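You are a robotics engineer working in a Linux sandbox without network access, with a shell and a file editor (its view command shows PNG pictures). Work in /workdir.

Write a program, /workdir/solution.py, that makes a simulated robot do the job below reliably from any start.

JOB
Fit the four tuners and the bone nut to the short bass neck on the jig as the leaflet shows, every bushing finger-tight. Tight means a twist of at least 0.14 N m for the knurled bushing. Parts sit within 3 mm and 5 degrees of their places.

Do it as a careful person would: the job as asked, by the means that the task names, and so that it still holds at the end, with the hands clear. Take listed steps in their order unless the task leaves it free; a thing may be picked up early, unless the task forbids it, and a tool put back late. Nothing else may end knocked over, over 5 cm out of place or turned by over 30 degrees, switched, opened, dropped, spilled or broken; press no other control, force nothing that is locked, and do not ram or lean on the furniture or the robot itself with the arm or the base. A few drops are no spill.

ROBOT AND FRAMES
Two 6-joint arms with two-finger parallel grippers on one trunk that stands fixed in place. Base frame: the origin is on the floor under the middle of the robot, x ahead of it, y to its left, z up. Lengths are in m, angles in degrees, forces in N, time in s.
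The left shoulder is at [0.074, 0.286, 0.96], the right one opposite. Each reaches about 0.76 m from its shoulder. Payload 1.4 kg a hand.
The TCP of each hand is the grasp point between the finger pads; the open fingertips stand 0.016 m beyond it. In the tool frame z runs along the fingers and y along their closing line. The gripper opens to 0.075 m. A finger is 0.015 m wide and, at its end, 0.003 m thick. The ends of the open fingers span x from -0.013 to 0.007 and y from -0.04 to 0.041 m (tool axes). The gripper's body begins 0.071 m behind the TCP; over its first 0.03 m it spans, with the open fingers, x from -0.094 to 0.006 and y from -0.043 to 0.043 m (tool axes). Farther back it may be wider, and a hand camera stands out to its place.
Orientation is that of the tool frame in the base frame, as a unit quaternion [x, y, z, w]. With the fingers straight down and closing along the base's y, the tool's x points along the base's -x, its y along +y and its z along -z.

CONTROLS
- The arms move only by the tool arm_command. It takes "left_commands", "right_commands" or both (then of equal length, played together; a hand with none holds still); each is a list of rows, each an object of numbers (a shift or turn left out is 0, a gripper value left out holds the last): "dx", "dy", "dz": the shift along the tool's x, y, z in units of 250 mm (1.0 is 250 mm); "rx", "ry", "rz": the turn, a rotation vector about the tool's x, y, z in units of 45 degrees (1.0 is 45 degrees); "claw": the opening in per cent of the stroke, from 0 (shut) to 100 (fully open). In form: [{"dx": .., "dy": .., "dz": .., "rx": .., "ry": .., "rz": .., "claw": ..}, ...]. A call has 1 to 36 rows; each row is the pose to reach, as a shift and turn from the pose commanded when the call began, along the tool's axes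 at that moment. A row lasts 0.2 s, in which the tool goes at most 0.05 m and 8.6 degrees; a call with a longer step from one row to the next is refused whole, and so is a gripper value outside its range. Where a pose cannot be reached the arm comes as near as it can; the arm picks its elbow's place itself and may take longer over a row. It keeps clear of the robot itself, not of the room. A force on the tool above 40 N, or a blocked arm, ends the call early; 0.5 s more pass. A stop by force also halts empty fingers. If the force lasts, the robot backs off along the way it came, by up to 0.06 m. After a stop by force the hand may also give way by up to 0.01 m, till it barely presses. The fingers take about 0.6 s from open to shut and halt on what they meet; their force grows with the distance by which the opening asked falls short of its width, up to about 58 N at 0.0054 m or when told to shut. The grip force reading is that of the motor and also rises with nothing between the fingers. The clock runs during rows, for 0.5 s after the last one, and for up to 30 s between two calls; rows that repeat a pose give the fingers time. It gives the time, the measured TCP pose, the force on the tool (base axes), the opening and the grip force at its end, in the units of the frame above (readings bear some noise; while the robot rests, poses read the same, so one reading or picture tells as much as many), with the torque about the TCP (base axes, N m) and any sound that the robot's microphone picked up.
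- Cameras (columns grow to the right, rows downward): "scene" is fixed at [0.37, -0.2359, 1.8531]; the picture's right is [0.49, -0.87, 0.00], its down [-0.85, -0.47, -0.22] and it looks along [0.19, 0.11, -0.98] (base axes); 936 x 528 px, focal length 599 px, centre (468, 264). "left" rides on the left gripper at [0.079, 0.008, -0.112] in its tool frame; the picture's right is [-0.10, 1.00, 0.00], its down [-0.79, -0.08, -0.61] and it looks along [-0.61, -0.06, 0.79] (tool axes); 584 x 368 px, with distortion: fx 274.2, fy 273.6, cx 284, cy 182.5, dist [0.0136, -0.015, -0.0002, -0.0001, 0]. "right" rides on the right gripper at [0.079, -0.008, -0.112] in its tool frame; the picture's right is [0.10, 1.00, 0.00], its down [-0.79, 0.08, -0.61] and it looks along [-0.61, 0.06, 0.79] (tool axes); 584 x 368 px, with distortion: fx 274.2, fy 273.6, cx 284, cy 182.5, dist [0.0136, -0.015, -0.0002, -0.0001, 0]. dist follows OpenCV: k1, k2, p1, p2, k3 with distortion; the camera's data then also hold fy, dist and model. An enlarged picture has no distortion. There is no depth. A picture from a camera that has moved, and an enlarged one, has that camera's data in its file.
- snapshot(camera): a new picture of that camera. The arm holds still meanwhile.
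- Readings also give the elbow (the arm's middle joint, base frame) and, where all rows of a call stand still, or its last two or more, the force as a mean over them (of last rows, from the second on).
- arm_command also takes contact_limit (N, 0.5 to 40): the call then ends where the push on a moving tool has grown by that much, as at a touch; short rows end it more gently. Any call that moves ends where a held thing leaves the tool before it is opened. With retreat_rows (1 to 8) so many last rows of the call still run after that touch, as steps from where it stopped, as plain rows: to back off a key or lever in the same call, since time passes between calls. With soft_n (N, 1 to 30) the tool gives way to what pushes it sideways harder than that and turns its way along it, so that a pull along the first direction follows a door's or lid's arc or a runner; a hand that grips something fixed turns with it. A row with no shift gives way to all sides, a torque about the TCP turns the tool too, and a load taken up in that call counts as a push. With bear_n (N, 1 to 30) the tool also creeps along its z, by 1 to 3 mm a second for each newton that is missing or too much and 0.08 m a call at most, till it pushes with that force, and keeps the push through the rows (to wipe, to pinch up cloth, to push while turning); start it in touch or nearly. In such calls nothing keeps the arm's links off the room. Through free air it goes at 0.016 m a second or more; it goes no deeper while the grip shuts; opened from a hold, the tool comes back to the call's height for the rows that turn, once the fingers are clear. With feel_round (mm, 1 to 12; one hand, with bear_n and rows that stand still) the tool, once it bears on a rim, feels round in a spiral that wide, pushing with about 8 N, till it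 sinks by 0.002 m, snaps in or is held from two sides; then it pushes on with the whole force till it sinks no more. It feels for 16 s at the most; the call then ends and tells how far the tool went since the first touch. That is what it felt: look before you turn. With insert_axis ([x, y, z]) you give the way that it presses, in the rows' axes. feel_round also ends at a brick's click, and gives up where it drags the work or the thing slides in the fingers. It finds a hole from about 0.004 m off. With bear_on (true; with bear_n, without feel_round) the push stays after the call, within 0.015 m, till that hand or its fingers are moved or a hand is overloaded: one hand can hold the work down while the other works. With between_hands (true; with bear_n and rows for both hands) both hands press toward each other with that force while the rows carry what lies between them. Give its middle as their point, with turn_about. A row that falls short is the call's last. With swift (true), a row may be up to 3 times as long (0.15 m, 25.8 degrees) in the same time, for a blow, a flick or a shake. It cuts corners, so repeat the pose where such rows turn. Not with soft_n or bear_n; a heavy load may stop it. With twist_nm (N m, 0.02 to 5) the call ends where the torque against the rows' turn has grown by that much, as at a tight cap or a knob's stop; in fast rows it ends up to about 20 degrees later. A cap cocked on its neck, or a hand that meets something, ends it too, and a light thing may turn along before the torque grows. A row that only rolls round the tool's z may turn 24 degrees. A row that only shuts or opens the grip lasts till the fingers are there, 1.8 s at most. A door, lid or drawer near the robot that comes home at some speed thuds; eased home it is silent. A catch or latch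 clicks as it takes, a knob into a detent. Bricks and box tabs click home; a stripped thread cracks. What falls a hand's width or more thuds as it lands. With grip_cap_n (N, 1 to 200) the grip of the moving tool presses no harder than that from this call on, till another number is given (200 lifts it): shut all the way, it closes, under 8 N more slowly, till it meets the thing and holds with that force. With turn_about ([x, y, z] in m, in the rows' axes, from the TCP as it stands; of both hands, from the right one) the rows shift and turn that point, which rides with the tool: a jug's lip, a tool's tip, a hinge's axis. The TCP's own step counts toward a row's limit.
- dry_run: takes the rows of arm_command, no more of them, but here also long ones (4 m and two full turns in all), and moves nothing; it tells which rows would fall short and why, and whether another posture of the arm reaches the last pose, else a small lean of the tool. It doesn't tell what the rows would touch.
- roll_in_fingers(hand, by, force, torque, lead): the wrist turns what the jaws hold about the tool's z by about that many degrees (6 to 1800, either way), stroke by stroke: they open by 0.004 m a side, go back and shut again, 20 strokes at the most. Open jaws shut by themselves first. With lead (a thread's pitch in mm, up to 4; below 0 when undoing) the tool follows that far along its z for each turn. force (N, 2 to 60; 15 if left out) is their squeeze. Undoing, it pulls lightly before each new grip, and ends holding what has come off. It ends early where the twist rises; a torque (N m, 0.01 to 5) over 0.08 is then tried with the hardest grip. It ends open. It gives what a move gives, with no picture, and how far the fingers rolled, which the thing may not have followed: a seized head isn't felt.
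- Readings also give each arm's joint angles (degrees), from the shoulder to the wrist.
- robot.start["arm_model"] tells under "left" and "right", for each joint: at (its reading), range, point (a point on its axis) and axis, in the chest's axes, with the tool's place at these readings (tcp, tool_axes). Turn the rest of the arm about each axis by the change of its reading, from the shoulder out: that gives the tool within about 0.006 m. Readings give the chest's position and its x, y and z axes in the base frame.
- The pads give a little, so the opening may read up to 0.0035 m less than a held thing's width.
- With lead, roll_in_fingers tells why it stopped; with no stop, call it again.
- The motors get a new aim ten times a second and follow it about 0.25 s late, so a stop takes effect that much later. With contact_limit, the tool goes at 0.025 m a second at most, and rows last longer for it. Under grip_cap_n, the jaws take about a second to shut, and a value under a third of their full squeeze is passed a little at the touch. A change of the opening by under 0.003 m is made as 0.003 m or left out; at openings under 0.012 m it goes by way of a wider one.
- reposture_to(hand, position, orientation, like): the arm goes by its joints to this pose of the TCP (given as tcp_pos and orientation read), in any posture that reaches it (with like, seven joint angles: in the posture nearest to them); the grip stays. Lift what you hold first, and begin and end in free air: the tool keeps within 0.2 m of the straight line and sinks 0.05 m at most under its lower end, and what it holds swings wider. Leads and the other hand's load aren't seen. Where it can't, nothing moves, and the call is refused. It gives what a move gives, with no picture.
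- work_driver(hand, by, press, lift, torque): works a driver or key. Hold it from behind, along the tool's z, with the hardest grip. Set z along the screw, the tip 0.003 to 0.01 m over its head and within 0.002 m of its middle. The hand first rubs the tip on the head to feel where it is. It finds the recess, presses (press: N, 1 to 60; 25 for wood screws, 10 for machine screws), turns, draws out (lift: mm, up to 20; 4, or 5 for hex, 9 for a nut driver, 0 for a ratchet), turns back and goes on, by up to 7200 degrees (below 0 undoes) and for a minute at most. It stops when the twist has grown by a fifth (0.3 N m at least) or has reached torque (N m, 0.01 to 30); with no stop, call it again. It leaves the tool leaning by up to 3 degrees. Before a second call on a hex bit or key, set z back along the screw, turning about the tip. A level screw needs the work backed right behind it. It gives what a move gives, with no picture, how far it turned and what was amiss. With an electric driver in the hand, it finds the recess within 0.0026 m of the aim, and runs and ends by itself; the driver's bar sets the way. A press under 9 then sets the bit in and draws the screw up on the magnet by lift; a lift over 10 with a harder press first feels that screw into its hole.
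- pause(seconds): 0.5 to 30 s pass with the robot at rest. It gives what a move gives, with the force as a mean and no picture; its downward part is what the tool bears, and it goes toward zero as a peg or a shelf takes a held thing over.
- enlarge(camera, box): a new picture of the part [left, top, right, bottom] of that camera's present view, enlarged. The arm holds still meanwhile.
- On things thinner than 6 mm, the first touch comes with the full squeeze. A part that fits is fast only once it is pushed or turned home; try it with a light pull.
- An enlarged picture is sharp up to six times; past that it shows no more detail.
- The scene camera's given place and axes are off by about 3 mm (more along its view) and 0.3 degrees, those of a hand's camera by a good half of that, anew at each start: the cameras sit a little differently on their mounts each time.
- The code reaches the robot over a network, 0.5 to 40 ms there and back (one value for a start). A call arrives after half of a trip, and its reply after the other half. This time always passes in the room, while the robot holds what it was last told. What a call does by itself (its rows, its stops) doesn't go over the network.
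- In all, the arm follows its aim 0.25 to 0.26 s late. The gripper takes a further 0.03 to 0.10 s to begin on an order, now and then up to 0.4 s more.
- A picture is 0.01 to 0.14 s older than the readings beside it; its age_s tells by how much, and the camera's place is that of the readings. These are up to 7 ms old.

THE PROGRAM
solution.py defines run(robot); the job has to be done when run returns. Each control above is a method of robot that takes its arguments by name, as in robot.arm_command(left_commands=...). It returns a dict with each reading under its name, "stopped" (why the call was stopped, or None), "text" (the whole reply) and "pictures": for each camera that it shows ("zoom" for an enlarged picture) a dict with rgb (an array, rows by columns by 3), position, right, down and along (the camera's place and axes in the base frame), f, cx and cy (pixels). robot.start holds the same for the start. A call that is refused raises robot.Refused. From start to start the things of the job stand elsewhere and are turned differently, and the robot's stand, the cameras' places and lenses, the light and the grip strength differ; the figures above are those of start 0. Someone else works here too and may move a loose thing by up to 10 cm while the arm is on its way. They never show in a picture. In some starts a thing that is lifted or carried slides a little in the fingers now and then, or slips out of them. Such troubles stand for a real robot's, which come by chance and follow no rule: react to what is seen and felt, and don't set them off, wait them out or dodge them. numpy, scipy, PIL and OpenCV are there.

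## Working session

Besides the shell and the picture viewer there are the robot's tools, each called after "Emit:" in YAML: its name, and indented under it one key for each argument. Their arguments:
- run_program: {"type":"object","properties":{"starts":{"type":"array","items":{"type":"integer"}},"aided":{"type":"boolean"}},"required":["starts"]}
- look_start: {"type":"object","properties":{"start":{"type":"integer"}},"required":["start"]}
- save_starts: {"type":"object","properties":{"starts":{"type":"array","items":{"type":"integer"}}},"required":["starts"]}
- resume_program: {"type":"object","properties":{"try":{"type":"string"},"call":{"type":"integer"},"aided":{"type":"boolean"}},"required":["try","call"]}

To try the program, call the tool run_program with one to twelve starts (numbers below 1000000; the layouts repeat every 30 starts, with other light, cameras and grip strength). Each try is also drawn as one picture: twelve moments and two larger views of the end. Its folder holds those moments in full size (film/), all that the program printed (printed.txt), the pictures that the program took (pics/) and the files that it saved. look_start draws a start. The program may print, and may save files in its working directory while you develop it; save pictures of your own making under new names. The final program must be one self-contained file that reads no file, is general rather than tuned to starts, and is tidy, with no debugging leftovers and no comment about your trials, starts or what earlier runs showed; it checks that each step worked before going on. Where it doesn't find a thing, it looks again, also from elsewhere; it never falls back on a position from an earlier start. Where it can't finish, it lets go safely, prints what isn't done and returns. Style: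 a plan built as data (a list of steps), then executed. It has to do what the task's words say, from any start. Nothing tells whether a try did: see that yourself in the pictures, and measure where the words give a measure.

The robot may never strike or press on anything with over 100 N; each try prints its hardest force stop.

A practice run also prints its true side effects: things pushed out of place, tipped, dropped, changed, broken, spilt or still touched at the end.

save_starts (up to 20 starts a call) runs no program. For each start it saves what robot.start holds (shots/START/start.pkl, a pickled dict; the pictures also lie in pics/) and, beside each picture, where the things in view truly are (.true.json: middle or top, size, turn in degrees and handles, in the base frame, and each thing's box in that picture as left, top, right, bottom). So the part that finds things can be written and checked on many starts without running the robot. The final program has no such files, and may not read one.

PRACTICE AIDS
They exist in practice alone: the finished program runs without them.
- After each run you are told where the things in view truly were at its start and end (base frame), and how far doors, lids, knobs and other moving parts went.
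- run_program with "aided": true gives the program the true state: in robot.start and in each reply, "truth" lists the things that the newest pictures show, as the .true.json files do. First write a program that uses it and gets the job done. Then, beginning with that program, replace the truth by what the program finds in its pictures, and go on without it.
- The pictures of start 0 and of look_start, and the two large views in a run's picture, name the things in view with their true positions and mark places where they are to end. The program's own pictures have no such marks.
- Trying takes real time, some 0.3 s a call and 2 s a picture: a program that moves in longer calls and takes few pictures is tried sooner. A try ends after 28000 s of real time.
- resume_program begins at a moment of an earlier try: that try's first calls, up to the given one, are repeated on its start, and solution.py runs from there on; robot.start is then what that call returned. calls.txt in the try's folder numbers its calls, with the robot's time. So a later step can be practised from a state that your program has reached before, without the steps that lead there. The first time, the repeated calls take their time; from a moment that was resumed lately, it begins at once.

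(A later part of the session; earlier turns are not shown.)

Emit:
run_program:
  starts: [44,17,152,165,150,161,151,154,156,158,160,163]

```text
start 44: the program ran to its end; ended at 974 s after 501 calls; force stops 0; side effects: none; picture: runs/044_start44/film.png
truly, at the start (base frame, m): short bass neck middle [0.548, 0.134, 0.755], turned -89.0 degrees; bone nut middle [0.371, -0.074, 0.745], turned 118.0 degrees; bass tuner middle [0.424, 0.435, 0.766], turned -54.0 degrees; washer middle [0.429, 0.102, 0.756], turned -88.0 degrees; bass tuner middle [0.44, 0.353, 0.766], turned -111.0 degrees; washer middle [0.431, 0.054, 0.756], turned -88.0 degrees; bass tuner middle [0.415, 0.295, 0.766], turned -94.0 degrees; washer middle [0.432, 0.006, 0.756], turned -88.0 degrees; bass tuner middle [0.407, 0.186, 0.766], turned 140.0 degrees; washer middle [0.434, -0.041, 0.756], turned -88.0 degrees; knurled bushing middle [0.523, -0.315, 0.744], turned 120.0 degrees; knurled bushing middle [0.38, -0.321, 0.744], turned -125.0 degrees; knurled bushing middle [0.424, -0.227, 0.744], turned 64.0 degrees; knurled bushing middle [0.481, -0.163, 0.744], turned 74.0 degrees; washer rest middle [0.433, 0.003, 0.747], turned -88.0 degrees
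truly, at the end (base frame, m): short bass neck middle [0.641, 0.102, 0.779], turned -91.0 degrees; bone nut middle [0.645, 0.185, 0.794], turned 89.0 degrees; bass tuner middle [0.68, 0.365, 0.784], turned -90.0 degrees; washer middle [0.66, 0.364, 0.787], turned -37.0 degrees; bass tuner middle [0.68, 0.23, 0.784], turned -90.0 degrees; washer middle [0.66, 0.32, 0.787], turned -40.0 degrees; bass tuner middle [0.68, 0.319, 0.784], turned -92.0 degrees; washer middle [0.66, 0.275, 0.787], turned -55.0 degrees; bass tuner middle [0.68, 0.275, 0.784], turned -90.0 degrees; washer middle [0.659, 0.23, 0.787], turned -75.0 degrees; knurled bushing middle [0.66, 0.275, 0.798], turned 121.0 degrees; knurled bushing middle [0.66, 0.23, 0.798], turned -131.0 degrees; knurled bushing middle [0.66, 0.32, 0.792], turned 47.0 degrees; knurled bushing middle [0.66, 0.365, 0.798], turned 73.0 degrees
tuner 1 in its pocket: the tuner is not where it was

start 17: the program ran to its end; ended at 1111 s after 617 calls; force stops 0; side effects: none; picture: runs/044_start17/film.png
truly, at the start (base frame, m): short bass neck middle [0.588, 0.102, 0.755], turned -90.0 degrees; bone nut middle [0.524, -0.084, 0.745], turned -45.0 degrees; bass tuner middle [0.445, 0.341, 0.766], turned 41.0 degrees; washer middle [0.477, 0.083, 0.756], turned -90.0 degrees; bass tuner middle [0.485, 0.485, 0.766], turned -8.0 degrees; washer middle [0.477, 0.035, 0.756], turned -90.0 degrees; bass tuner middle [0.466, 0.247, 0.766], turned -74.0 degrees; washer middle [0.477, -0.013, 0.756], turned -90.0 degrees; bass tuner middle [0.49, 0.177, 0.766], turned -114.0 degrees; washer middle [0.477, -0.061, 0.756], turned -90.0 degrees; knurled bushing middle [0.462, -0.229, 0.744],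 turned -159.0 degrees; knurled bushing middle [0.437, -0.277, 0.744], turned -66.0 degrees; knurled bushing middle [0.597, -0.298, 0.744], turned 34.0 degrees; knurled bushing middle [0.417, -0.087, 0.744], turned -180.0 degrees; washer rest middle [0.477, -0.017, 0.747], turned -90.0 degrees; valve middle [0.568, -0.495, 0.793], turned -90.0 degrees
truly, at the end (base frame, m): short bass neck middle [0.69, 0.101, 0.779], turned -91.0 degrees; bone nut middle [0.698, 0.185, 0.794], turned -91.0 degrees; bass tuner middle [0.73, 0.32, 0.784], turned -90.0 degrees; bass tuner middle [0.73, 0.365, 0.784], turned -91.0 degrees; washer middle [0.71, 0.319, 0.787], turned -60.0 degrees; bass tuner middle [0.73, 0.229, 0.784], turned -90.0 degrees; washer middle [0.71, 0.275, 0.787], turned -61.0 degrees; bass tuner middle [0.73, 0.275, 0.784], turned -90.0 degrees; washer middle [0.709, 0.229, 0.787], turned -63.0 degrees; knurled bushing middle [0.71, 0.32, 0.798], turned -145.0 degrees; knurled bushing middle [0.71, 0.23, 0.798], turned -52.0 degrees; knurled bushing middle [0.71, 0.275, 0.798], turned 33.0 degrees; knurled bushing middle [0.71, 0.365, 0.792], turned 156.0 degrees
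the nut in its slot: the nut does not sit in its place
the nut in its slot: the nut does not sit in its place

start 152: the program ran to its end; ended at 1155 s after 607 calls; force stops 0; side effects: none; picture: runs/044_start152/film.png
truly, at the start (base frame, m): short bass neck middle [0.534, 0.123, 0.755], turned -89.0 degrees; bone nut middle [0.6, -0.05, 0.745], turned -180.0 degrees; bass tuner middle [0.473, 0.485, 0.766], turned -54.0 degrees; washer middle [0.414, 0.114, 0.756], turned -90.0 degrees; bass tuner middle [0.405, 0.31, 0.766], turned -96.0 degrees; washer middle [0.414, 0.066, 0.756], turned -90.0 degrees; bass tuner middle [0.397, 0.424, 0.766], turned 1.0 degrees; washer middle [0.414, 0.018, 0.756], turned -90.0 degrees; bass tuner middle [0.4, 0.224, 0.766], turned 32.0 degrees; washer middle [0.415, -0.03, 0.756], turned -90.0 degrees; knurled bushing middle [0.576, -0.315, 0.744], turned -23.0 degrees; knurled bushing middle [0.496, -0.332, 0.744], turned 77.0 degrees; knurled bushing middle [0.559, -0.259, 0.744], turned -2.0 degrees; knurled bushing middle [0.414, -0.182, 0.744], turned 65.0 degrees; washer rest middle [0.414, 0.014, 0.747], turned -90.0 degrees; valve middle [0.518, -0.495, 0.793], turned -90.0 degrees
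truly, at the end (base frame, m): short bass neck middle [0.642, 0.101, 0.779], turned -90.0 degrees; bone nut middle [0.647, 0.185, 0.794], turned 89.0 degrees; bass tuner middle [0.68, 0.365, 0.784], turned -90.0 degrees; washer middle [0.66, 0.364, 0.787], turned -30.0 degrees; bass tuner middle [0.68, 0.274, 0.784], turned -90.0 degrees; washer middle [0.66, 0.32, 0.787], turned 16.0 degrees; bass tuner middle [0.68, 0.229, 0.784], turned -90.0 degrees; washer middle [0.66, 0.274, 0.787], turned -61.0 degrees; bass tuner middle [0.68, 0.319, 0.784], turned -92.0 degrees; washer middle [0.659, 0.229, 0.787], turned -64.0 degrees; knurled bushing middle [0.66, 0.275, 0.798], turned 3.0 degrees; knurled bushing middle [0.66, 0.23, 0.798], turned 75.0 degrees; knurled bushing middle [0.66, 0.32, 0.792], turned -23.0 degrees; knurled bushing middle [0.66, 0.365, 0.798], turned 90.0 degrees
the nut in its slot: the hand does not get to the nut

start 165: the program ran to its end; ended at 1110 s after 603 calls; force stops 0; side effects: none; picture: runs/044_start165/film.png
truly, at the start (base frame, m): short bass neck middle [0.586, 0.246, 0.755], turned -93.0 degrees; bone nut middle [0.56, -0.112, 0.745], turned 157.0 degrees; bass tuner middle [0.461, 0.454, 0.766], turned -77.0 degrees; washer middle [0.498, 0.138, 0.756], turned -94.0 degrees; bass tuner middle [0.472, 0.366, 0.766], turned -136.0 degrees; washer middle [0.494, 0.09, 0.756], turned -94.0 degrees; bass tuner middle [0.5, 0.544, 0.766], turned -1.0 degrees; washer middle [0.491, 0.043, 0.756], turned -94.0 degrees; bass tuner middle [0.475, 0.225, 0.766], turned 174.0 degrees; washer middle [0.487, -0.005, 0.756], turned -94.0 degrees; knurled bushing middle [0.467, -0.173, 0.744], turned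 61.0 degrees; knurled bushing middle [0.535, -0.264, 0.744], turned -51.0 degrees; knurled bushing middle [0.454, -0.233, 0.744], turned 7.0 degrees; knurled bushing middle [0.549, -0.164, 0.744], turned -110.0 degrees; washer rest middle [0.49, 0.039, 0.747], turned -94.0 degrees; valve middle [0.568, -0.445, 0.793], turned -90.0 degrees
truly, at the end (base frame, m): short bass neck middle [0.691, 0.152, 0.779], turned -91.0 degrees; bone nut middle [0.696, 0.235, 0.794], turned 89.0 degrees; bass tuner middle [0.73, 0.28, 0.784], turned -90.0 degrees; washer middle [0.71, 0.415, 0.787], turned 0.0 degrees; bass tuner middle [0.73, 0.37, 0.784], turned -90.0 degrees; washer middle [0.71, 0.371, 0.787], turned -46.0 degrees; bass tuner middle [0.73, 0.414, 0.784], turned -92.0 degrees; washer middle [0.71, 0.325, 0.787], turned -60.0 degrees; bass tuner middle [0.73, 0.325, 0.784], turned -90.0 degrees; washer middle [0.71, 0.28, 0.787], turned -53.0 degrees; knurled bushing middle [0.71, 0.37, 0.798], turned 68.0 degrees; knurled bushing middle [0.71, 0.28, 0.798], turned -52.0 degrees; knurled bushing middle [0.71, 0.325, 0.798], turned 44.0 degrees; knurled bushing middle [0.71, 0.415, 0.792], turned -112.0 degrees
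the nut in its slot: the nut does not sit in its place

start 150: the program ran to its end; ended at 1418 s after 739 calls; force stops 0; side effects: none; picture: runs/044_start150/film.png
truly, at the start (base frame, m): short bass neck middle [0.579, -0.139, 0.755], turned -90.0 degrees; bone nut middle [0.526, -0.572, 0.745], turned -102.0 degrees; bass tuner middle [0.454, 0.005, 0.766], turned 114.0 degrees; washer middle [0.49, -0.126, 0.756], turned -88.0 degrees; bass tuner middle [0.495, 0.109, 0.766], turned -177.0 degrees; washer middle [0.492, -0.174, 0.756], turned -88.0 degrees; bass tuner middle [0.509, 0.226, 0.766], turned 55.0 degrees; washer middle [0.494, -0.222, 0.756], turned -88.0 degrees; bass tuner middle [0.422, -0.12, 0.766], turned 171.0 degrees; washer middle [0.496, -0.27, 0.756], turned -88.0 degrees; knurled bushing middle [0.61, -0.56, 0.744], turned -7.0 degrees; knurled bushing middle [0.426, -0.438, 0.744], turned -102.0 degrees; knurled bushing middle [0.515, -0.404, 0.744], turned 174.0 degrees; knurled bushing middle [0.585, -0.491, 0.744], turned -39.0 degrees; washer rest middle [0.494, -0.226, 0.747], turned -88.0 degrees
truly, at the end (base frame, m): short bass neck middle [0.693, -0.099, 0.779], turned -90.0 degrees; bone nut middle [0.698, -0.015, 0.794], turned -90.0 degrees; bass tuner middle [0.73, 0.075, 0.784], turned -90.0 degrees; washer middle [0.711, 0.164, 0.787], turned -69.0 degrees; bass tuner middle [0.73, 0.12, 0.784], turned -90.0 degrees; washer middle [0.71, 0.119, 0.787], turned -62.0 degrees; bass tuner middle [0.73, 0.165, 0.784], turned -90.0 degrees; washer middle [0.71, 0.074, 0.787], turned -67.0 degrees; bass tuner middle [0.73, 0.03, 0.784], turned -90.0 degrees; washer middle [0.71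, 0.029, 0.787], turned 86.0 degrees; knurled bushing middle [0.71, 0.03, 0.792], turned -28.0 degrees; knurled bushing middle [0.71, 0.075, 0.798], turned -100.0 degrees; knurled bushing middle [0.71, 0.165, 0.798], turned 175.0 degrees; knurled bushing middle [0.71, 0.12, 0.798], turned -32.0 degrees
the nut in its slot: the nut does not sit in its place

start 161: the program ran to its end; ended at 1149 s after 583 calls; force stops 0; side effects: none; picture: runs/044_start161/film.png
truly, at the start (base frame, m): short bass neck middle [0.594, 0.093, 0.755], turned -87.0 degrees; bone nut middle [0.427, 0.047, 0.745], turned 143.0 degrees; bass tuner middle [0.48, 0.396, 0.766], turned 155.0 degrees; washer middle [0.482, 0.038, 0.756], turned -89.0 degrees; bass tuner middle [0.47, 0.291, 0.766], turned -105.0 degrees; washer middle [0.483, -0.01, 0.756], turned -89.0 degrees; bass tuner middle [0.441, 0.213, 0.766], turned -45.0 degrees; washer middle [0.483, -0.058, 0.756], turned -89.0 degrees; bass tuner middle [0.468, 0.117, 0.766], turned 134.0 degrees; washer middle [0.484, -0.106, 0.756], turned -89.0 degrees; knurled bushing middle [0.542, -0.281, 0.744], turned 121.0 degrees; knurled bushing middle [0.579, -0.401, 0.744], turned 74.0 degrees; knurled bushing middle [0.491, -0.285, 0.744], turned -57.0 degrees; knurled bushing middle [0.437, -0.274, 0.744], turned -129.0 degrees; washer rest middle [0.483, -0.062, 0.747], turned -89.0 degrees; valve middle [0.568, -0.545, 0.793], turned -90.0 degrees
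truly, at the end (base frame, m): short bass neck middle [0.691, 0.052, 0.779], turned -91.0 degrees; bone nut middle [0.697, 0.135, 0.794], turned 89.0 degrees; bass tuner middle [0.73, 0.315, 0.784], turned -90.0 degrees; washer middle [0.71, 0.315, 0.787], turned -32.0 degrees; bass tuner middle [0.73, 0.269, 0.784], turned -92.0 degrees; washer middle [0.71, 0.27, 0.787], turned -43.0 degrees; bass tuner middle [0.73, 0.18, 0.784], turned -90.0 degrees; washer middle [0.709, 0.225, 0.787], turned -31.0 degrees; bass tuner middle [0.73, 0.225, 0.784], turned -90.0 degrees; washer middle [0.709, 0.181, 0.787], turned -72.0 degrees; knurled bushing middle [0.71, 0.315, 0.798], turned 124.0 degrees; knurled bushing middle [0.71, 0.18, 0.798], turned 74.0 degrees; knurled bushing middle [0.71, 0.27, 0.792], turned -77.0 degrees; knurled bushing middle [0.71, 0.225, 0.798], turned -98.0 degrees

start 151: the program ran to its end; ended at 1307 s after 733 calls; force stops 0; side effects: none; picture: runs/044_start151/film.png
truly, at the start (base frame, m): short bass neck middle [0.529, 0.241, 0.754], turned -92.0 degrees; bone nut middle [0.488, -0.161, 0.745], turned 88.0 degrees; bass tuner middle [0.425, 0.506, 0.766], turned 176.0 degrees; washer middle [0.435, 0.116, 0.756], turned -90.0 degrees; bass tuner middle [0.426, 0.393, 0.766], turned -111.0 degrees; washer middle [0.436, 0.068, 0.756], turned -90.0 degrees; bass tuner middle [0.42, 0.318, 0.766], turned -69.0 degrees; washer middle [0.436, 0.02, 0.756], turned -90.0 degrees; bass tuner middle [0.416, 0.21, 0.766], turned 90.0 degrees; washer middle [0.436, -0.028, 0.756], turned -90.0 degrees; knurled bushing middle [0.407, -0.254, 0.744], turned 35.0 degrees; knurled bushing middle [0.504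, -0.098, 0.744], turned -122.0 degrees; knurled bushing middle [0.375, -0.091, 0.744], turned 75.0 degrees; knurled bushing middle [0.642, -0.244, 0.744], turned 43.0 degrees; washer rest middle [0.436, 0.016, 0.747], turned -90.0 degrees; valve middle [0.518, -0.445, 0.793], turned -90.0 degrees
truly, at the end (base frame, m): short bass neck middle [0.641, 0.151, 0.779], turned -91.0 degrees; bone nut middle [0.648, 0.235, 0.794], turned 90.0 degrees; bass tuner middle [0.68, 0.28, 0.784], turned -90.0 degrees; washer middle [0.661, 0.415, 0.787], turned -44.0 degrees; bass tuner middle [0.681, 0.415, 0.784], turned -90.0 degrees; washer middle [0.661, 0.37, 0.787], turned -37.0 degrees; bass tuner middle [0.68, 0.37, 0.784], turned -90.0 degrees; washer middle [0.659, 0.325, 0.787], turned 38.0 degrees; bass tuner middle [0.68, 0.325, 0.784], turned -91.0 degrees; washer middle [0.659, 0.279, 0.787], turned -62.0 degrees; knurled bushing middle [0.66, 0.28, 0.798], turned 31.0 degrees; knurled bushing middle [0.661, 0.415, 0.798], turned -122.0 degrees; knurled bushing middle [0.66, 0.37, 0.798], turned 76.0 degrees; knurled bushing middle [0.66, 0.325, 0.792], turned 18.0 degrees
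the nut in its slot: the nut does not sit in its place
the nut in its slot: the nut does not sit in its place
the nut in its slot: no loose nut is to be seen
the nut in its slot: no loose nut is to be seen
the nut in its slot: no loose nut is to be seen
the nut in its slot: no loose nut is to be seen

start 154: the program ran to its end; ended at 1199 s after 607 calls; force stops 0; side effects: none; picture: runs/044_start154/film.png
truly, at the start (base frame, m): short bass neck middle [0.57, 0.182, 0.754], turned -89.0 degrees; bone nut middle [0.494, 0.219, 0.745], turned -71.0 degrees; bass tuner middle [0.534, 0.543, 0.766], turned -85.0 degrees; washer middle [0.442, 0.152, 0.756], turned -102.0 degrees; bass tuner middle [0.44, 0.391, 0.766], turned 84.0 degrees; washer middle [0.432, 0.105, 0.756], turned -102.0 degrees; bass tuner middle [0.43, 0.542, 0.766], turned -60.0 degrees; washer middle [0.423, 0.058, 0.756], turned -102.0 degrees; bass tuner middle [0.409, 0.256, 0.766], turned -168.0 degrees; washer middle [0.413, 0.011, 0.756], turned -102.0 degrees; knurled bushing middle [0.535, -0.224, 0.744], turned -17.0 degrees; knurled bushing middle [0.584, -0.182, 0.744], turned 131.0 degrees; knurled bushing middle [0.513, -0.355, 0.744], turned -90.0 degrees; knurled bushing middle [0.447, -0.145, 0.744], turned -5.0 degrees; valve middle [0.518, -0.445, 0.793], turned -90.0 degrees; valve holder middle [0.518, -0.445, 0.751], turned -90.0 degrees
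truly, at the end (base frame, m): short bass neck middle [0.642, 0.151, 0.779], turned -90.0 degrees; bone nut middle [0.646, 0.235, 0.794], turned -91.0 degrees; bass tuner middle [0.681, 0.415, 0.784], turned -90.0 degrees; washer middle [0.661, 0.414, 0.787], turned -57.0 degrees; bass tuner middle [0.68, 0.37, 0.784], turned -90.0 degrees; washer middle [0.661, 0.37, 0.787], turned -47.0 degrees; bass tuner middle [0.68, 0.279, 0.784], turned -92.0 degrees; washer middle [0.66, 0.324, 0.787], turned -63.0 degrees; bass tuner middle [0.68, 0.325, 0.784], turned -90.0 degrees; washer middle [0.66, 0.279, 0.787], turned 96.0 degrees; knurled bushing middle [0.66, 0.325, 0.798], turned -18.0 degrees; knurled bushing middle [0.66, 0.37, 0.798], turned 131.0 degrees; knurled bushing middle [0.66, 0.28, 0.792], turned 47.0 degrees; knurled bushing middle [0.661, 0.415, 0.798], turned 30.0 degrees

start 156: the program ran to its end; ended at 1272 s after 682 calls; force stops 0; side effects: none; picture: runs/044_start156/film.png
truly, at the start (base frame, m): short bass neck middle [0.592, 0.145, 0.755], turned -93.0 degrees; bone nut middle [0.454, -0.192, 0.745], turned -130.0 degrees; bass tuner middle [0.479, 0.485, 0.766], turned 66.0 degrees; washer middle [0.5, 0.064, 0.756], turned -92.0 degrees; bass tuner middle [0.473, 0.155, 0.766], turned 86.0 degrees; washer middle [0.499, 0.016, 0.756], turned -92.0 degrees; bass tuner middle [0.467, 0.328, 0.766], turned 11.0 degrees; washer middle [0.497, -0.032, 0.756], turned -92.0 degrees; bass tuner middle [0.475, 0.23, 0.766], turned 72.0 degrees; washer middle [0.496, -0.08, 0.756], turned -92.0 degrees; knurled bushing middle [0.643, -0.269, 0.744], turned 72.0 degrees; knurled bushing middle [0.502,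 -0.205, 0.744], turned -109.0 degrees; knurled bushing middle [0.51, -0.27, 0.744], turned -140.0 degrees; knurled bushing middle [0.552, -0.234, 0.744], turned 179.0 degrees; valve middle [0.568, -0.495, 0.793], turned -90.0 degrees; washer rest middle [0.497, -0.036, 0.747], turned -92.0 degrees
truly, at the end (base frame, m): short bass neck middle [0.691, 0.102, 0.779], turned -91.0 degrees; bone nut middle [0.698, 0.185, 0.794], turned -91.0 degrees; bass tuner middle [0.73, 0.365, 0.784], turned -90.0 degrees; washer middle [0.711, 0.365, 0.787], turned -52.0 degrees; bass tuner middle [0.73, 0.23, 0.784], turned -90.0 degrees; washer middle [0.71, 0.319, 0.787], turned -30.0 degrees; bass tuner middle [0.73, 0.275, 0.784], turned -90.0 degrees; washer middle [0.71, 0.275, 0.787], turned -63.0 degrees; bass tuner middle [0.73, 0.319, 0.784], turned -92.0 degrees; washer middle [0.709, 0.23, 0.787], turned -71.0 degrees; knurled bushing middle [0.71, 0.275, 0.798], turned 73.0 degrees; knurled bushing middle [0.71, 0.365, 0.798], turned -96.0 degrees; knurled bushing middle [0.71, 0.23, 0.798], turned -139.0 degrees; knurled bushing middle [0.71, 0.32, 0.792], turned 162.0 degrees
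the nut in its slot: the nut does not sit in its place
the nut in its slot: the nut does not sit in its place

start 158: the program ran to its end; ended at 1307 s after 734 calls; force stops 0; side effects: none; picture: runs/044_start158/film.png
truly, at the start (base frame, m): short bass neck middle [0.588, 0.102, 0.755], turned -90.0 degrees; bone nut middle [0.561, -0.253, 0.745], turned -69.0 degrees; bass tuner middle [0.55, 0.497, 0.766], turned -119.0 degrees; washer middle [0.507, 0.106, 0.756], turned -95.0 degrees; bass tuner middle [0.46, 0.212, 0.766], turned -142.0 degrees; washer middle [0.503, 0.058, 0.756], turned -95.0 degrees; bass tuner middle [0.433, 0.458, 0.766], turned 131.0 degrees; washer middle [0.499, 0.01, 0.756], turned -95.0 degrees; bass tuner middle [0.525, 0.209, 0.766], turned 1.0 degrees; washer middle [0.495, -0.038, 0.756], turned -95.0 degrees; knurled bushing middle [0.505, -0.164, 0.744], turned -55.0 degrees; knurled bushing middle [0.425, 0.034, 0.744], turned -169.0 degrees; knurled bushing middle [0.54, -0.356, 0.744], turned -58.0 degrees; knurled bushing middle [0.43, -0.177, 0.744], turned 160.0 degrees; washer rest middle [0.499, 0.006, 0.747], turned -95.0 degrees
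truly, at the end (base frame, m): short bass neck middle [0.693, 0.101, 0.779], turned -90.0 degrees; bone nut middle [0.698, 0.185, 0.794], turned -91.0 degrees; bass tuner middle [0.73, 0.365, 0.784], turned -90.0 degrees; washer middle [0.711, 0.365, 0.787], turned -54.0 degrees; bass tuner middle [0.73, 0.275, 0.784], turned -90.0 degrees; washer middle [0.711, 0.32, 0.787], turned -62.0 degrees; bass tuner middle [0.73, 0.229, 0.784], turned -92.0 degrees; washer middle [0.711, 0.275, 0.787], turned -67.0 degrees; bass tuner middle [0.73, 0.32, 0.784], turned -90.0 degrees; washer middle [0.71, 0.229, 0.787], turned -66.0 degrees; knurled bushing middle [0.71, 0.32, 0.798], turned -58.0 degrees; knurled bushing middle [0.71, 0.365, 0.798], turned -169.0 degrees; knurled bushing middle [0.71, 0.23, 0.792], turned -86.0 degrees; knurled bushing middle [0.71, 0.275, 0.798], turned 162.0 degrees
the neck over the posts: the left arm was stopped: stopped in row 10 (left hand): the held thing left the tool; the commanded pose is now the measured one
the nut in its slot: the nut does not sit in its place
the nut in its slot: the nut does not sit in its place
the nut in its slot: the nut does not sit in its place

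start 160: the program ran to its end; ended at 1128 s after 578 calls; force stops 0; side effects: none; picture: runs/044_start160/film.png
truly, at the start (base frame, m): short bass neck middle [0.547, 0.143, 0.755], turned -91.0 degrees; bone nut middle [0.398, -0.126, 0.745], turned -76.0 degrees; bass tuner middle [0.392, 0.199, 0.766], turned -83.0 degrees; washer middle [0.47, 0.192, 0.756], turned -91.0 degrees; bass tuner middle [0.395, 0.326, 0.766], turned -109.0 degrees; washer middle [0.469, 0.144, 0.756], turned -91.0 degrees; bass tuner middle [0.555, 0.544, 0.766], turned 102.0 degrees; washer middle [0.469, 0.096, 0.756], turned -91.0 degrees; bass tuner middle [0.45, 0.259, 0.766], turned -107.0 degrees; washer middle [0.468, 0.048, 0.756], turned -91.0 degrees; knurled bushing middle [0.432, -0.299, 0.744], turned -39.0 degrees; knurled bushing middle [0.412, 0.073, 0.744], turned -143.0 degrees; knurled bushing middle [0.447, -0.18, 0.744], turned -39.0 degrees; knurled bushing middle [0.639, -0.316, 0.744], turned -113.0 degrees; washer rest middle [0.469, 0.092, 0.747], turned -91.0 degrees
truly, at the end (base frame, m): short bass neck middle [0.642, 0.152, 0.779], turned -90.0 degrees; bone nut middle [0.646, 0.235, 0.794], turned -90.0 degrees; bass tuner middle [0.68, 0.28, 0.784], turned -90.0 degrees; washer middle [0.66, 0.416, 0.787], turned -62.0 degrees; bass tuner middle [0.68, 0.325, 0.784], turned -90.0 degrees; washer middle [0.66, 0.37, 0.787], turned -59.0 degrees; bass tuner middle [0.68, 0.415, 0.784], turned -91.0 degrees; washer middle [0.66, 0.325, 0.787], turned -50.0 degrees; bass tuner middle [0.68, 0.37, 0.784], turned -91.0 degrees; washer middle [0.66, 0.28, 0.787], turned -64.0 degrees; knurled bushing middle [0.66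, 0.325, 0.798], turned -42.0 degrees; knurled bushing middle [0.66, 0.415, 0.792], turned -162.0 degrees; knurled bushing middle [0.66, 0.37, 0.798], turned 8.0 degrees; knurled bushing middle [0.66, 0.28, 0.798], turned -113.0 degrees
bushing 3 on its post: the bushing is not where it was
the nut in its slot: the nut does not sit in its place

start 163: the program ran to its end; ended at 962 s after 505 calls; force stops 0; side effects: none; picture: runs/044_start163/film.png
truly, at the start (base frame, m): short bass neck middle [0.498, 0.206, 0.755], turned -88.0 degrees; bone nut middle [0.409, -0.168, 0.745], turned 166.0 degrees; bass tuner middle [0.37, 0.394, 0.766], turned 56.0 degrees; washer middle [0.402, 0.135, 0.756], turned -96.0 degrees; bass tuner middle [0.391, 0.279, 0.766], turned -79.0 degrees; washer middle [0.397, 0.087, 0.756], turned -96.0 degrees; bass tuner middle [0.347, 0.484, 0.766], turned -3.0 degrees; washer middle [0.391, 0.04, 0.756], turned -96.0 degrees; bass tuner middle [0.37, 0.212, 0.766], turned 91.0 degrees; washer middle [0.386, -0.008, 0.756], turned -96.0 degrees; knurled bushing middle [0.357, -0.125, 0.744], turned 8.0 degrees; knurled bushing middle [0.394, -0.327, 0.744], turned -167.0 degrees; knurled bushing middle [0.369, -0.226, 0.744], turned -6.0 degrees; knurled bushing middle [0.558, -0.334, 0.744], turned 50.0 degrees; valve middle [0.468, -0.495, 0.793], turned -90.0 degrees; valve holder middle [0.468, -0.495, 0.751], turned -90.0 degrees
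truly, at the end (base frame, m): short bass neck middle [0.592, 0.101, 0.779], turned -90.0 degrees; bone nut middle [0.597, 0.185, 0.794], turned -90.0 degrees; bass tuner middle [0.63, 0.365, 0.784], turned -90.0 degrees; washer middle [0.61, 0.365, 0.787], turned -86.0 degrees; bass tuner middle [0.63, 0.32, 0.784], turned -91.0 degrees; washer middle [0.61, 0.319, 0.787], turned -169.0 degrees; bass tuner middle [0.63, 0.23, 0.784], turned -90.0 degrees; washer middle [0.609, 0.274, 0.787], turned -53.0 degrees; bass tuner middle [0.63, 0.275, 0.784], turned -90.0 degrees; washer middle [0.609, 0.229, 0.787], turned -71.0 degrees; knurled bushing middle [0.61, 0.365, 0.798], turned 15.0 degrees; knurled bushing middle [0.61, 0.23, 0.798], turned -165.0 degrees; knurled bushing middle [0.61, 0.32, 0.792], turned -25.0 degrees; knurled bushing middle [0.61, 0.275, 0.798], turned 91.0 degrees
```

```bash
cd /workdir; for d in runs/044*; do echo $d; awk '/STEP the nut/{f=1} f' $d/log.txt | grep -E "LEG|refit nut|accept nut|PRINT|ABOVE" | grep -B1 -E "accept nut|LEG|ABOVE" | grep -v "^--" | grep -v PRINT | cut -c1-120; done
```

```text
runs/044_start150
[636 1252s] LEG nut right 520,-565 y-12 l52 -> 693,-10 y-0 l52 w 4.8 tilt 8.0 last cost 2.4 cpu 0.1
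[700 1359s]  refit nut [-0.   0.2  0.1  0.1  0.  -0. ] q 0.62 n 20 at [ -12.  -177.8   49.5]
[705 1371s]  accept nut [-4.5  0.4 -0.   0.  -0.   0.1] False
[705 1371s] ABOVE nut False q 0.92 n 82
[706 1371s]  accept nut [-4.5  0.4 -0.   0.  -0.   0.1] False
[706 1371s] ABOVE nut False q 0.92 n 82
[715 1371s] LEG nut right 687,-9 y0 l60 -> 692,-10 y-0 l60 w 4.8 tilt 0.0 last cost 1.2 cpu 0.1
[734 1406s]  refit nut [ 0.   0.  -0.1  0.  -0.   0. ] q 0.72 n 16 at [ -10.7 -178.8   48.8]
[739 1418s]  accept nut [-0.3  0.4 -0.  -0.   0.  -0.1] True
[739 1418s] ABOVE nut True q 0.93 n 79
runs/044_start151
[506 934s] LEG nut left 486,-160 y-2 l52 -> 645,236 y0 l52 w 4.8 tilt 0.0 last cost 1.0 cpu 0.1
[532 973s]  refit nut [ 0.  -0.1  0.1 -0.  -0.  -0. ] q 0.59 n 21 at [ -12.5 -180.9   48.1]
[537 983s]  accept nut [-2.1 -0.3 -0.  -0.   0.  -0.6] False
[537 983s] ABOVE nut False q 0.79 n 135
[538 983s]  accept nut [-2.1 -0.3 -0.  -0.   0.  -0.6] False
[538 983s] ABOVE nut False q 0.78 n 135
[547 983s] LEG nut left 646,235 y-0 l32 -> 648,236 y0 l32 w 4.8 tilt 0.0 last cost 0.6 cpu 0.1
[568 1020s]  refit nut [-0.  -0.  -0.5  0.  -0.1 -0. ] q 0.55 n 30 at [ -10.6 -180.9   47.8]
[573 1030s] ABOVE nut False q 0.67 n 135
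[574 1030s] ABOVE nut False q 0.67 n 135
[614 1099s] ABOVE nut False q 0.68 n 135
[654 1169s] ABOVE nut False q 0.68 n 135
[694 1237s] ABOVE nut False q 0.67 n 135
runs/044_start152
[499 1000s] LEG nut right 590,-44 y0 l36 -> 396,-158 y90 l36 w 38.0 tilt 0 stage cost 7.1 cpu 0.7
[555 1081s] ABOVE nut False q 0.50 n 91
[564 1081s] LEG nut left 588,-44 y0 l52 -> 486,91 y-90 l52 w 38.0 tilt 0 stage cost 8.7 cpu 1.5
[577 1110s]  refit nut [-0.   0.  -1.   0.2  0.1 -0. ] q 0.56 n 63 at [-168.8 -291.7   20.8]
[583 1118s] LEG nut left 483,78 y-1 l32 -> 644,190 y-0 l32 w 4.8 tilt 0.0 last cost 0.6 cpu 0.1
[602 1144s]  refit nut [-0.   0.  -0.   0.1 -0.   0. ] q 0.72 n 28 at [ -12.7 -180.1   48.3]
[607 1155s]  accept nut [-0.5  0.1 -0.   0.   0.  -0.4] True
[607 1155s] ABOVE nut True q 0.72 n 89
runs/044_start154
[571 1142s] LEG nut left 487,207 y19 l28 -> 641,222 y-0 l28 w 4.8 tilt 0.0 last cost 0.6 cpu 0.1
[602 1187s]  refit nut [-0.  0. -0. -0. -0.  0.] q 0.84 n 33 at [ -13.3 -179.7   49.9]
[607 1199s]  accept nut [-1.7  0.4 -0.  -0.   0.  -0.3] True
[607 1199s] ABOVE nut True q 0.93 n 78
runs/044_start156
[569 1109s] LEG nut left 445,-188 y-40 l44 -> 689,186 y-0 l44 w 4.8 tilt 0.0 last cost 0.9 cpu 0.1
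[599 1152s]  refit nut [ 0.   0.   0.   0.1  0.  -0. ] q 0.55 n 26 at [ -12.1 -181.    49.2]
[604 1163s]  accept nut [ 2.3 -0.2  0.   0.   0.   0. ] False
[604 1163s] ABOVE nut False q 0.90 n 79
[605 1163s]  accept nut [ 2.3 -0.2  0.   0.   0.   0. ] False
[605 1163s] ABOVE nut False q 0.90 n 79
[614 1163s] LEG nut left 691,186 y-0 l44 -> 689,186 y-0 l44 w 4.8 tilt 0.0 last cost 0.9 cpu 0.1
[632 1197s]  refit nut [-0.  -0.1 -0.5  0.  -0.2 -0. ] q 0.59 n 26 at [ -10.5 -181.    48.2]
[637 1208s]  accept nut [ 2.5 -0.1  0.   0.   0.   0.2] False
[637 1208s] ABOVE nut False q 0.90 n 79
[638 1208s]  accept nut [ 2.5 -0.1  0.   0.   0.   0.2] False
[638 1208s] ABOVE nut False q 0.90 n 79
[647 1208s] LEG nut left 691,186 y0 l44 -> 689,186 y-0 l44 w 4.8 tilt 0.0 last cost 0.9 cpu 0.1
[677 1261s]  refit nut [-0. -0.  0. -0. -0. -0.] q 0.49 n 26 at [ -10.5 -181.1   47.7]
[682 1272s]  accept nut [ 1.3 -0.1  0.   0.   0.  -0.4] True
[682 1272s] ABOVE nut True q 0.94 n 78
runs/044_start158
[569 1067s] LEG nut right 554,-255 y21 l16 -> 435,0 y-0 l16 w 4.8 tilt 0 stage cost 4.2 cpu 0.2
[579 1092s]  refit nut [-0.  -0.  -0.2 -0.  -0.2  0. ] q 0.43 n 35 at [-274.3 -364.    17.2]
[586 1102s] LEG nut left 429,-1 y0 l44 -> 685,185 y0 l44 w 4.8 tilt 0.0 last cost 0.9 cpu 0.1
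[608 1139s]  refit nut [ 0.  -0.   0.1 -0.   0.  -0. ] q 0.79 n 23 at [ -12.5 -179.8   47.5]
[613 1150s]  accept nut [-2.4  0.2 -0.   0.   0.  -0.7] False
[613 1150s] ABOVE nut False q 0.93 n 88
[614 1150s]  accept nut [-2.4  0.2 -0.   0.   0.  -0.7] False
[614 1150s] ABOVE nut False q 0.93 n 88
[623 1150s] LEG nut left 682,186 y-0 l44 -> 685,185 y0 l44 w 4.8 tilt 0.0 last cost 0.9 cpu 0.1
[654 1194s]  refit nut [-0.   0.  -0.5  0.  -0.1  0. ] q 0.75 n 24 at [ -14.  -179.2   49.2]
[659 1206s]  accept nut [-3.   0.3 -0.   0.   0.  -0.7] False
[659 1206s] ABOVE nut False q 0.94 n 89
[660 1206s]  accept nut [-3.   0.3 -0.   0.   0.  -0.7] False
[660 1206s] ABOVE nut False q 0.94 n 89
[669 1206s] LEG nut left 682,186 y-0 l44 -> 685,185 y0 l44 w 4.8 tilt 0.0 last cost 0.9 cpu 0.1
[688 1242s]  refit nut [-0.  -0.  -0.1 -0.  -0.   0. ] q 0.73 n 21 at [ -13.1 -180.5   48.2]
[693 1253s]  accept nut [-2.2 -0.2 -0.   0.   0.  -0.3] False
[693 1253s] ABOVE nut False q 0.93 n 88
[694 1253s]  accept nut [-2.2 -0.2 -0.   0.   0.  -0.3] False
[694 1253s] ABOVE nut False q 0.93 n 88
[703 1253s] LEG nut left 683,185 y0 l44 -> 685,185 y0 l44 w 4.8 tilt 0.0 last cost 0.9 cpu 0.1
[729 1296s]  refit nut [ 0.  0.  0.  0. -0.  0.] q 0.67 n 21 at [ -11.2 -180.7   47.8]
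[734 1307s]  accept nut [-0.6 -0.2 -0.   0.   0.  -0.5] True
[734 1307s] ABOVE nut True q 0.96 n 86
runs/044_start160
[522 1045s] LEG nut left 403,-123 y14 l28 -> 654,238 y-0 l28 w 4.8 tilt 0.0 last cost 0.6 cpu 0.1
[537 1068s]  refit nut [-0.   0.1 -0.1  0.1 -0.  -0. ] q 0.78 n 28 at [ -14.2 -179.6   48.1]
[542 1079s]  accept nut [-2.6  0.2 -0.   0.   0.   0.1] False
[542 1079s] ABOVE nut False q 0.56 n 111
[543 1079s]  accept nut [-2.7  0.2 -0.   0.   0.   0.2] False
[543 1079s] ABOVE nut False q 0.56 n 111
[552 1079s] LEG nut left 651,238 y0 l28 -> 654,238 y-0 l28 w 4.8 tilt 0.0 last cost 0.6 cpu 0.1
[573 1117s]  refit nut [-0.  -0.1 -0.1 -0.  -0.  -0. ] q 0.60 n 28 at [ -13.1 -180.5   47.9]
[578 1128s]  accept nut [-1.5 -0.3 -0.   0.   0.  -0.1] True
[578 1128s] ABOVE nut True q 0.95 n 82
runs/044_start161
[557 1102s] LEG nut left 416,39 y53 l52 -> 684,132 y0 l52 w 4.8 tilt 0.0 last cost 1.1 cpu 0.2
[578 1137s]  refit nut [ 0. -0.  0.  0. -0. -0.] q 0.61 n 21 at [ -11.  -180.5   49.3]
[583 1149s]  accept nut [ 0.3  0.3 -0.  -0.   0.  -0.1] True
[583 1149s] ABOVE nut True q 0.94 n 77
runs/044_start163
[483 926s] LEG nut left 410,-159 y-104 l36 -> 595,189 y-0 l36 w 4.8 tilt 0.0 last cost 0.7 cpu 0.2
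[500 951s]  refit nut [ 0.  0.  0. -0. -0.  0.] q 0.85 n 24 at [ -13.4 -179.7   48.1]
[505 962s]  accept nut [-0.2  0.3 -0.   0.   0.   0. ] True
[505 962s] ABOVE nut True q 0.94 n 80
runs/044_start165
[512 960s] LEG nut right 563,-108 y67 l16 -> 449,70 y-0 l16 w 4.8 tilt 0 stage cost 4.1 cpu 0.2
[528 991s]  refit nut [ 0.   0.2  0.1  0.1  0.  -0. ] q 0.73 n 32 at [-264.1 -346.8   25.2]
[534 1001s] LEG nut left 444,70 y0 l40 -> 698,239 y-0 l40 w 4.8 tilt 0.0 last cost 0.8 cpu 0.1
[559 1048s]  refit nut [-0.  -0.  -0.1 -0.  -0.   0. ] q 0.38 n 26 at [ -10.1 -181.7   49.6]
[564 1059s]  accept nut [ 1.9 -0.2  0.   0.   0.   0.2] False
[564 1059s] ABOVE nut False q 0.74 n 87
[565 1059s]  accept nut [ 1.9 -0.2  0.   0.   0.   0.2] False
[565 1059s] ABOVE nut False q 0.74 n 87
[574 1059s] LEG nut left 700,239 y0 l40 -> 698,239 y-0 l40 w 4.8 tilt 0.0 last cost 0.8 cpu 0.1
[598 1100s]  refit nut [ 0.  -0.1  0.3 -0.   0.1 -0. ] q 0.42 n 30 at [ -12.9 -181.    48.1]
[603 1110s]  accept nut [-0.4 -0.  -0.   0.  -0.   0.1] True
[603 1110s] ABOVE nut True q 0.92 n 85
runs/044_start17
[507 937s] LEG nut right 522,-83 y44 l40 -> 443,150 y-0 l40 w 4.8 tilt 0 stage cost 4.7 cpu 0.2
[518 962s]  refit nut [0. 0. 0. 0. 0. 0.] q 0.21 n 29 at [-268.3 -212.2   16.6]
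[528 976s] LEG nut left 441,153 y-1 l44 -> 695,191 y0 l44 w 4.8 tilt 0.0 last cost 0.9 cpu 0.1
[544 1008s]  refit nut [0.  0.2 0.2 0.1 0.  0. ] q 0.72 n 24 at [ -12.  -179.9   49. ]
[549 1018s]  accept nut [ 2.2  0.3  0.   0.   0.  -0.1] False
[549 1018s] ABOVE nut False q 0.90 n 81
[550 1018s]  accept nut [ 2.2  0.3  0.   0.   0.  -0.1] False
[550 1018s] ABOVE nut False q 0.89 n 81
[559 1018s] LEG nut left 697,191 y-0 l44 -> 695,191 y0 l44 w 4.8 tilt 0.0 last cost 0.9 cpu 0.1
[580 1056s]  refit nut [ 0.   0.   0.1 -0.  -0.1 -0. ] q 0.45 n 25 at [ -10.3 -181.6   49.7]
[585 1067s]  accept nut [ 2.8  0.3  0.   0.  -0.   0.3] False
[585 1067s] ABOVE nut False q 0.90 n 80
[586 1067s]  accept nut [ 2.8  0.3  0.   0.  -0.   0.3] False
[586 1067s] ABOVE nut False q 0.90 n 80
[595 1067s] LEG nut left 698,191 y0 l44 -> 695,191 y0 l44 w 4.8 tilt 0.0 last cost 0.9 cpu 0.1
[612 1100s]  refit nut [ 0. -0.  0. -0. -0.  0.] q 0.51 n 27 at [ -11.4 -181.    48. ]
[617 1111s]  accept nut [ 1.1  0.1  0.   0.   0.  -0. ] True
[617 1111s] ABOVE nut True q 0.77 n 82
runs/044_start44
[472 932s] LEG nut left 375,-83 y29 l36 -> 649,179 y0 l36 w 4.8 tilt 0.0 last cost 0.7 cpu 0.1
[496 963s]  refit nut [-0.   0.  -0.1  0.  -0.1 -0. ] q 0.80 n 24 at [ -13.2 -179.6   49. ]
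[501 974s]  accept nut [-1.3 -0.4 -0.  -0.   0.  -0.4] True
[501 974s] ABOVE nut True q 0.88 n 85
```

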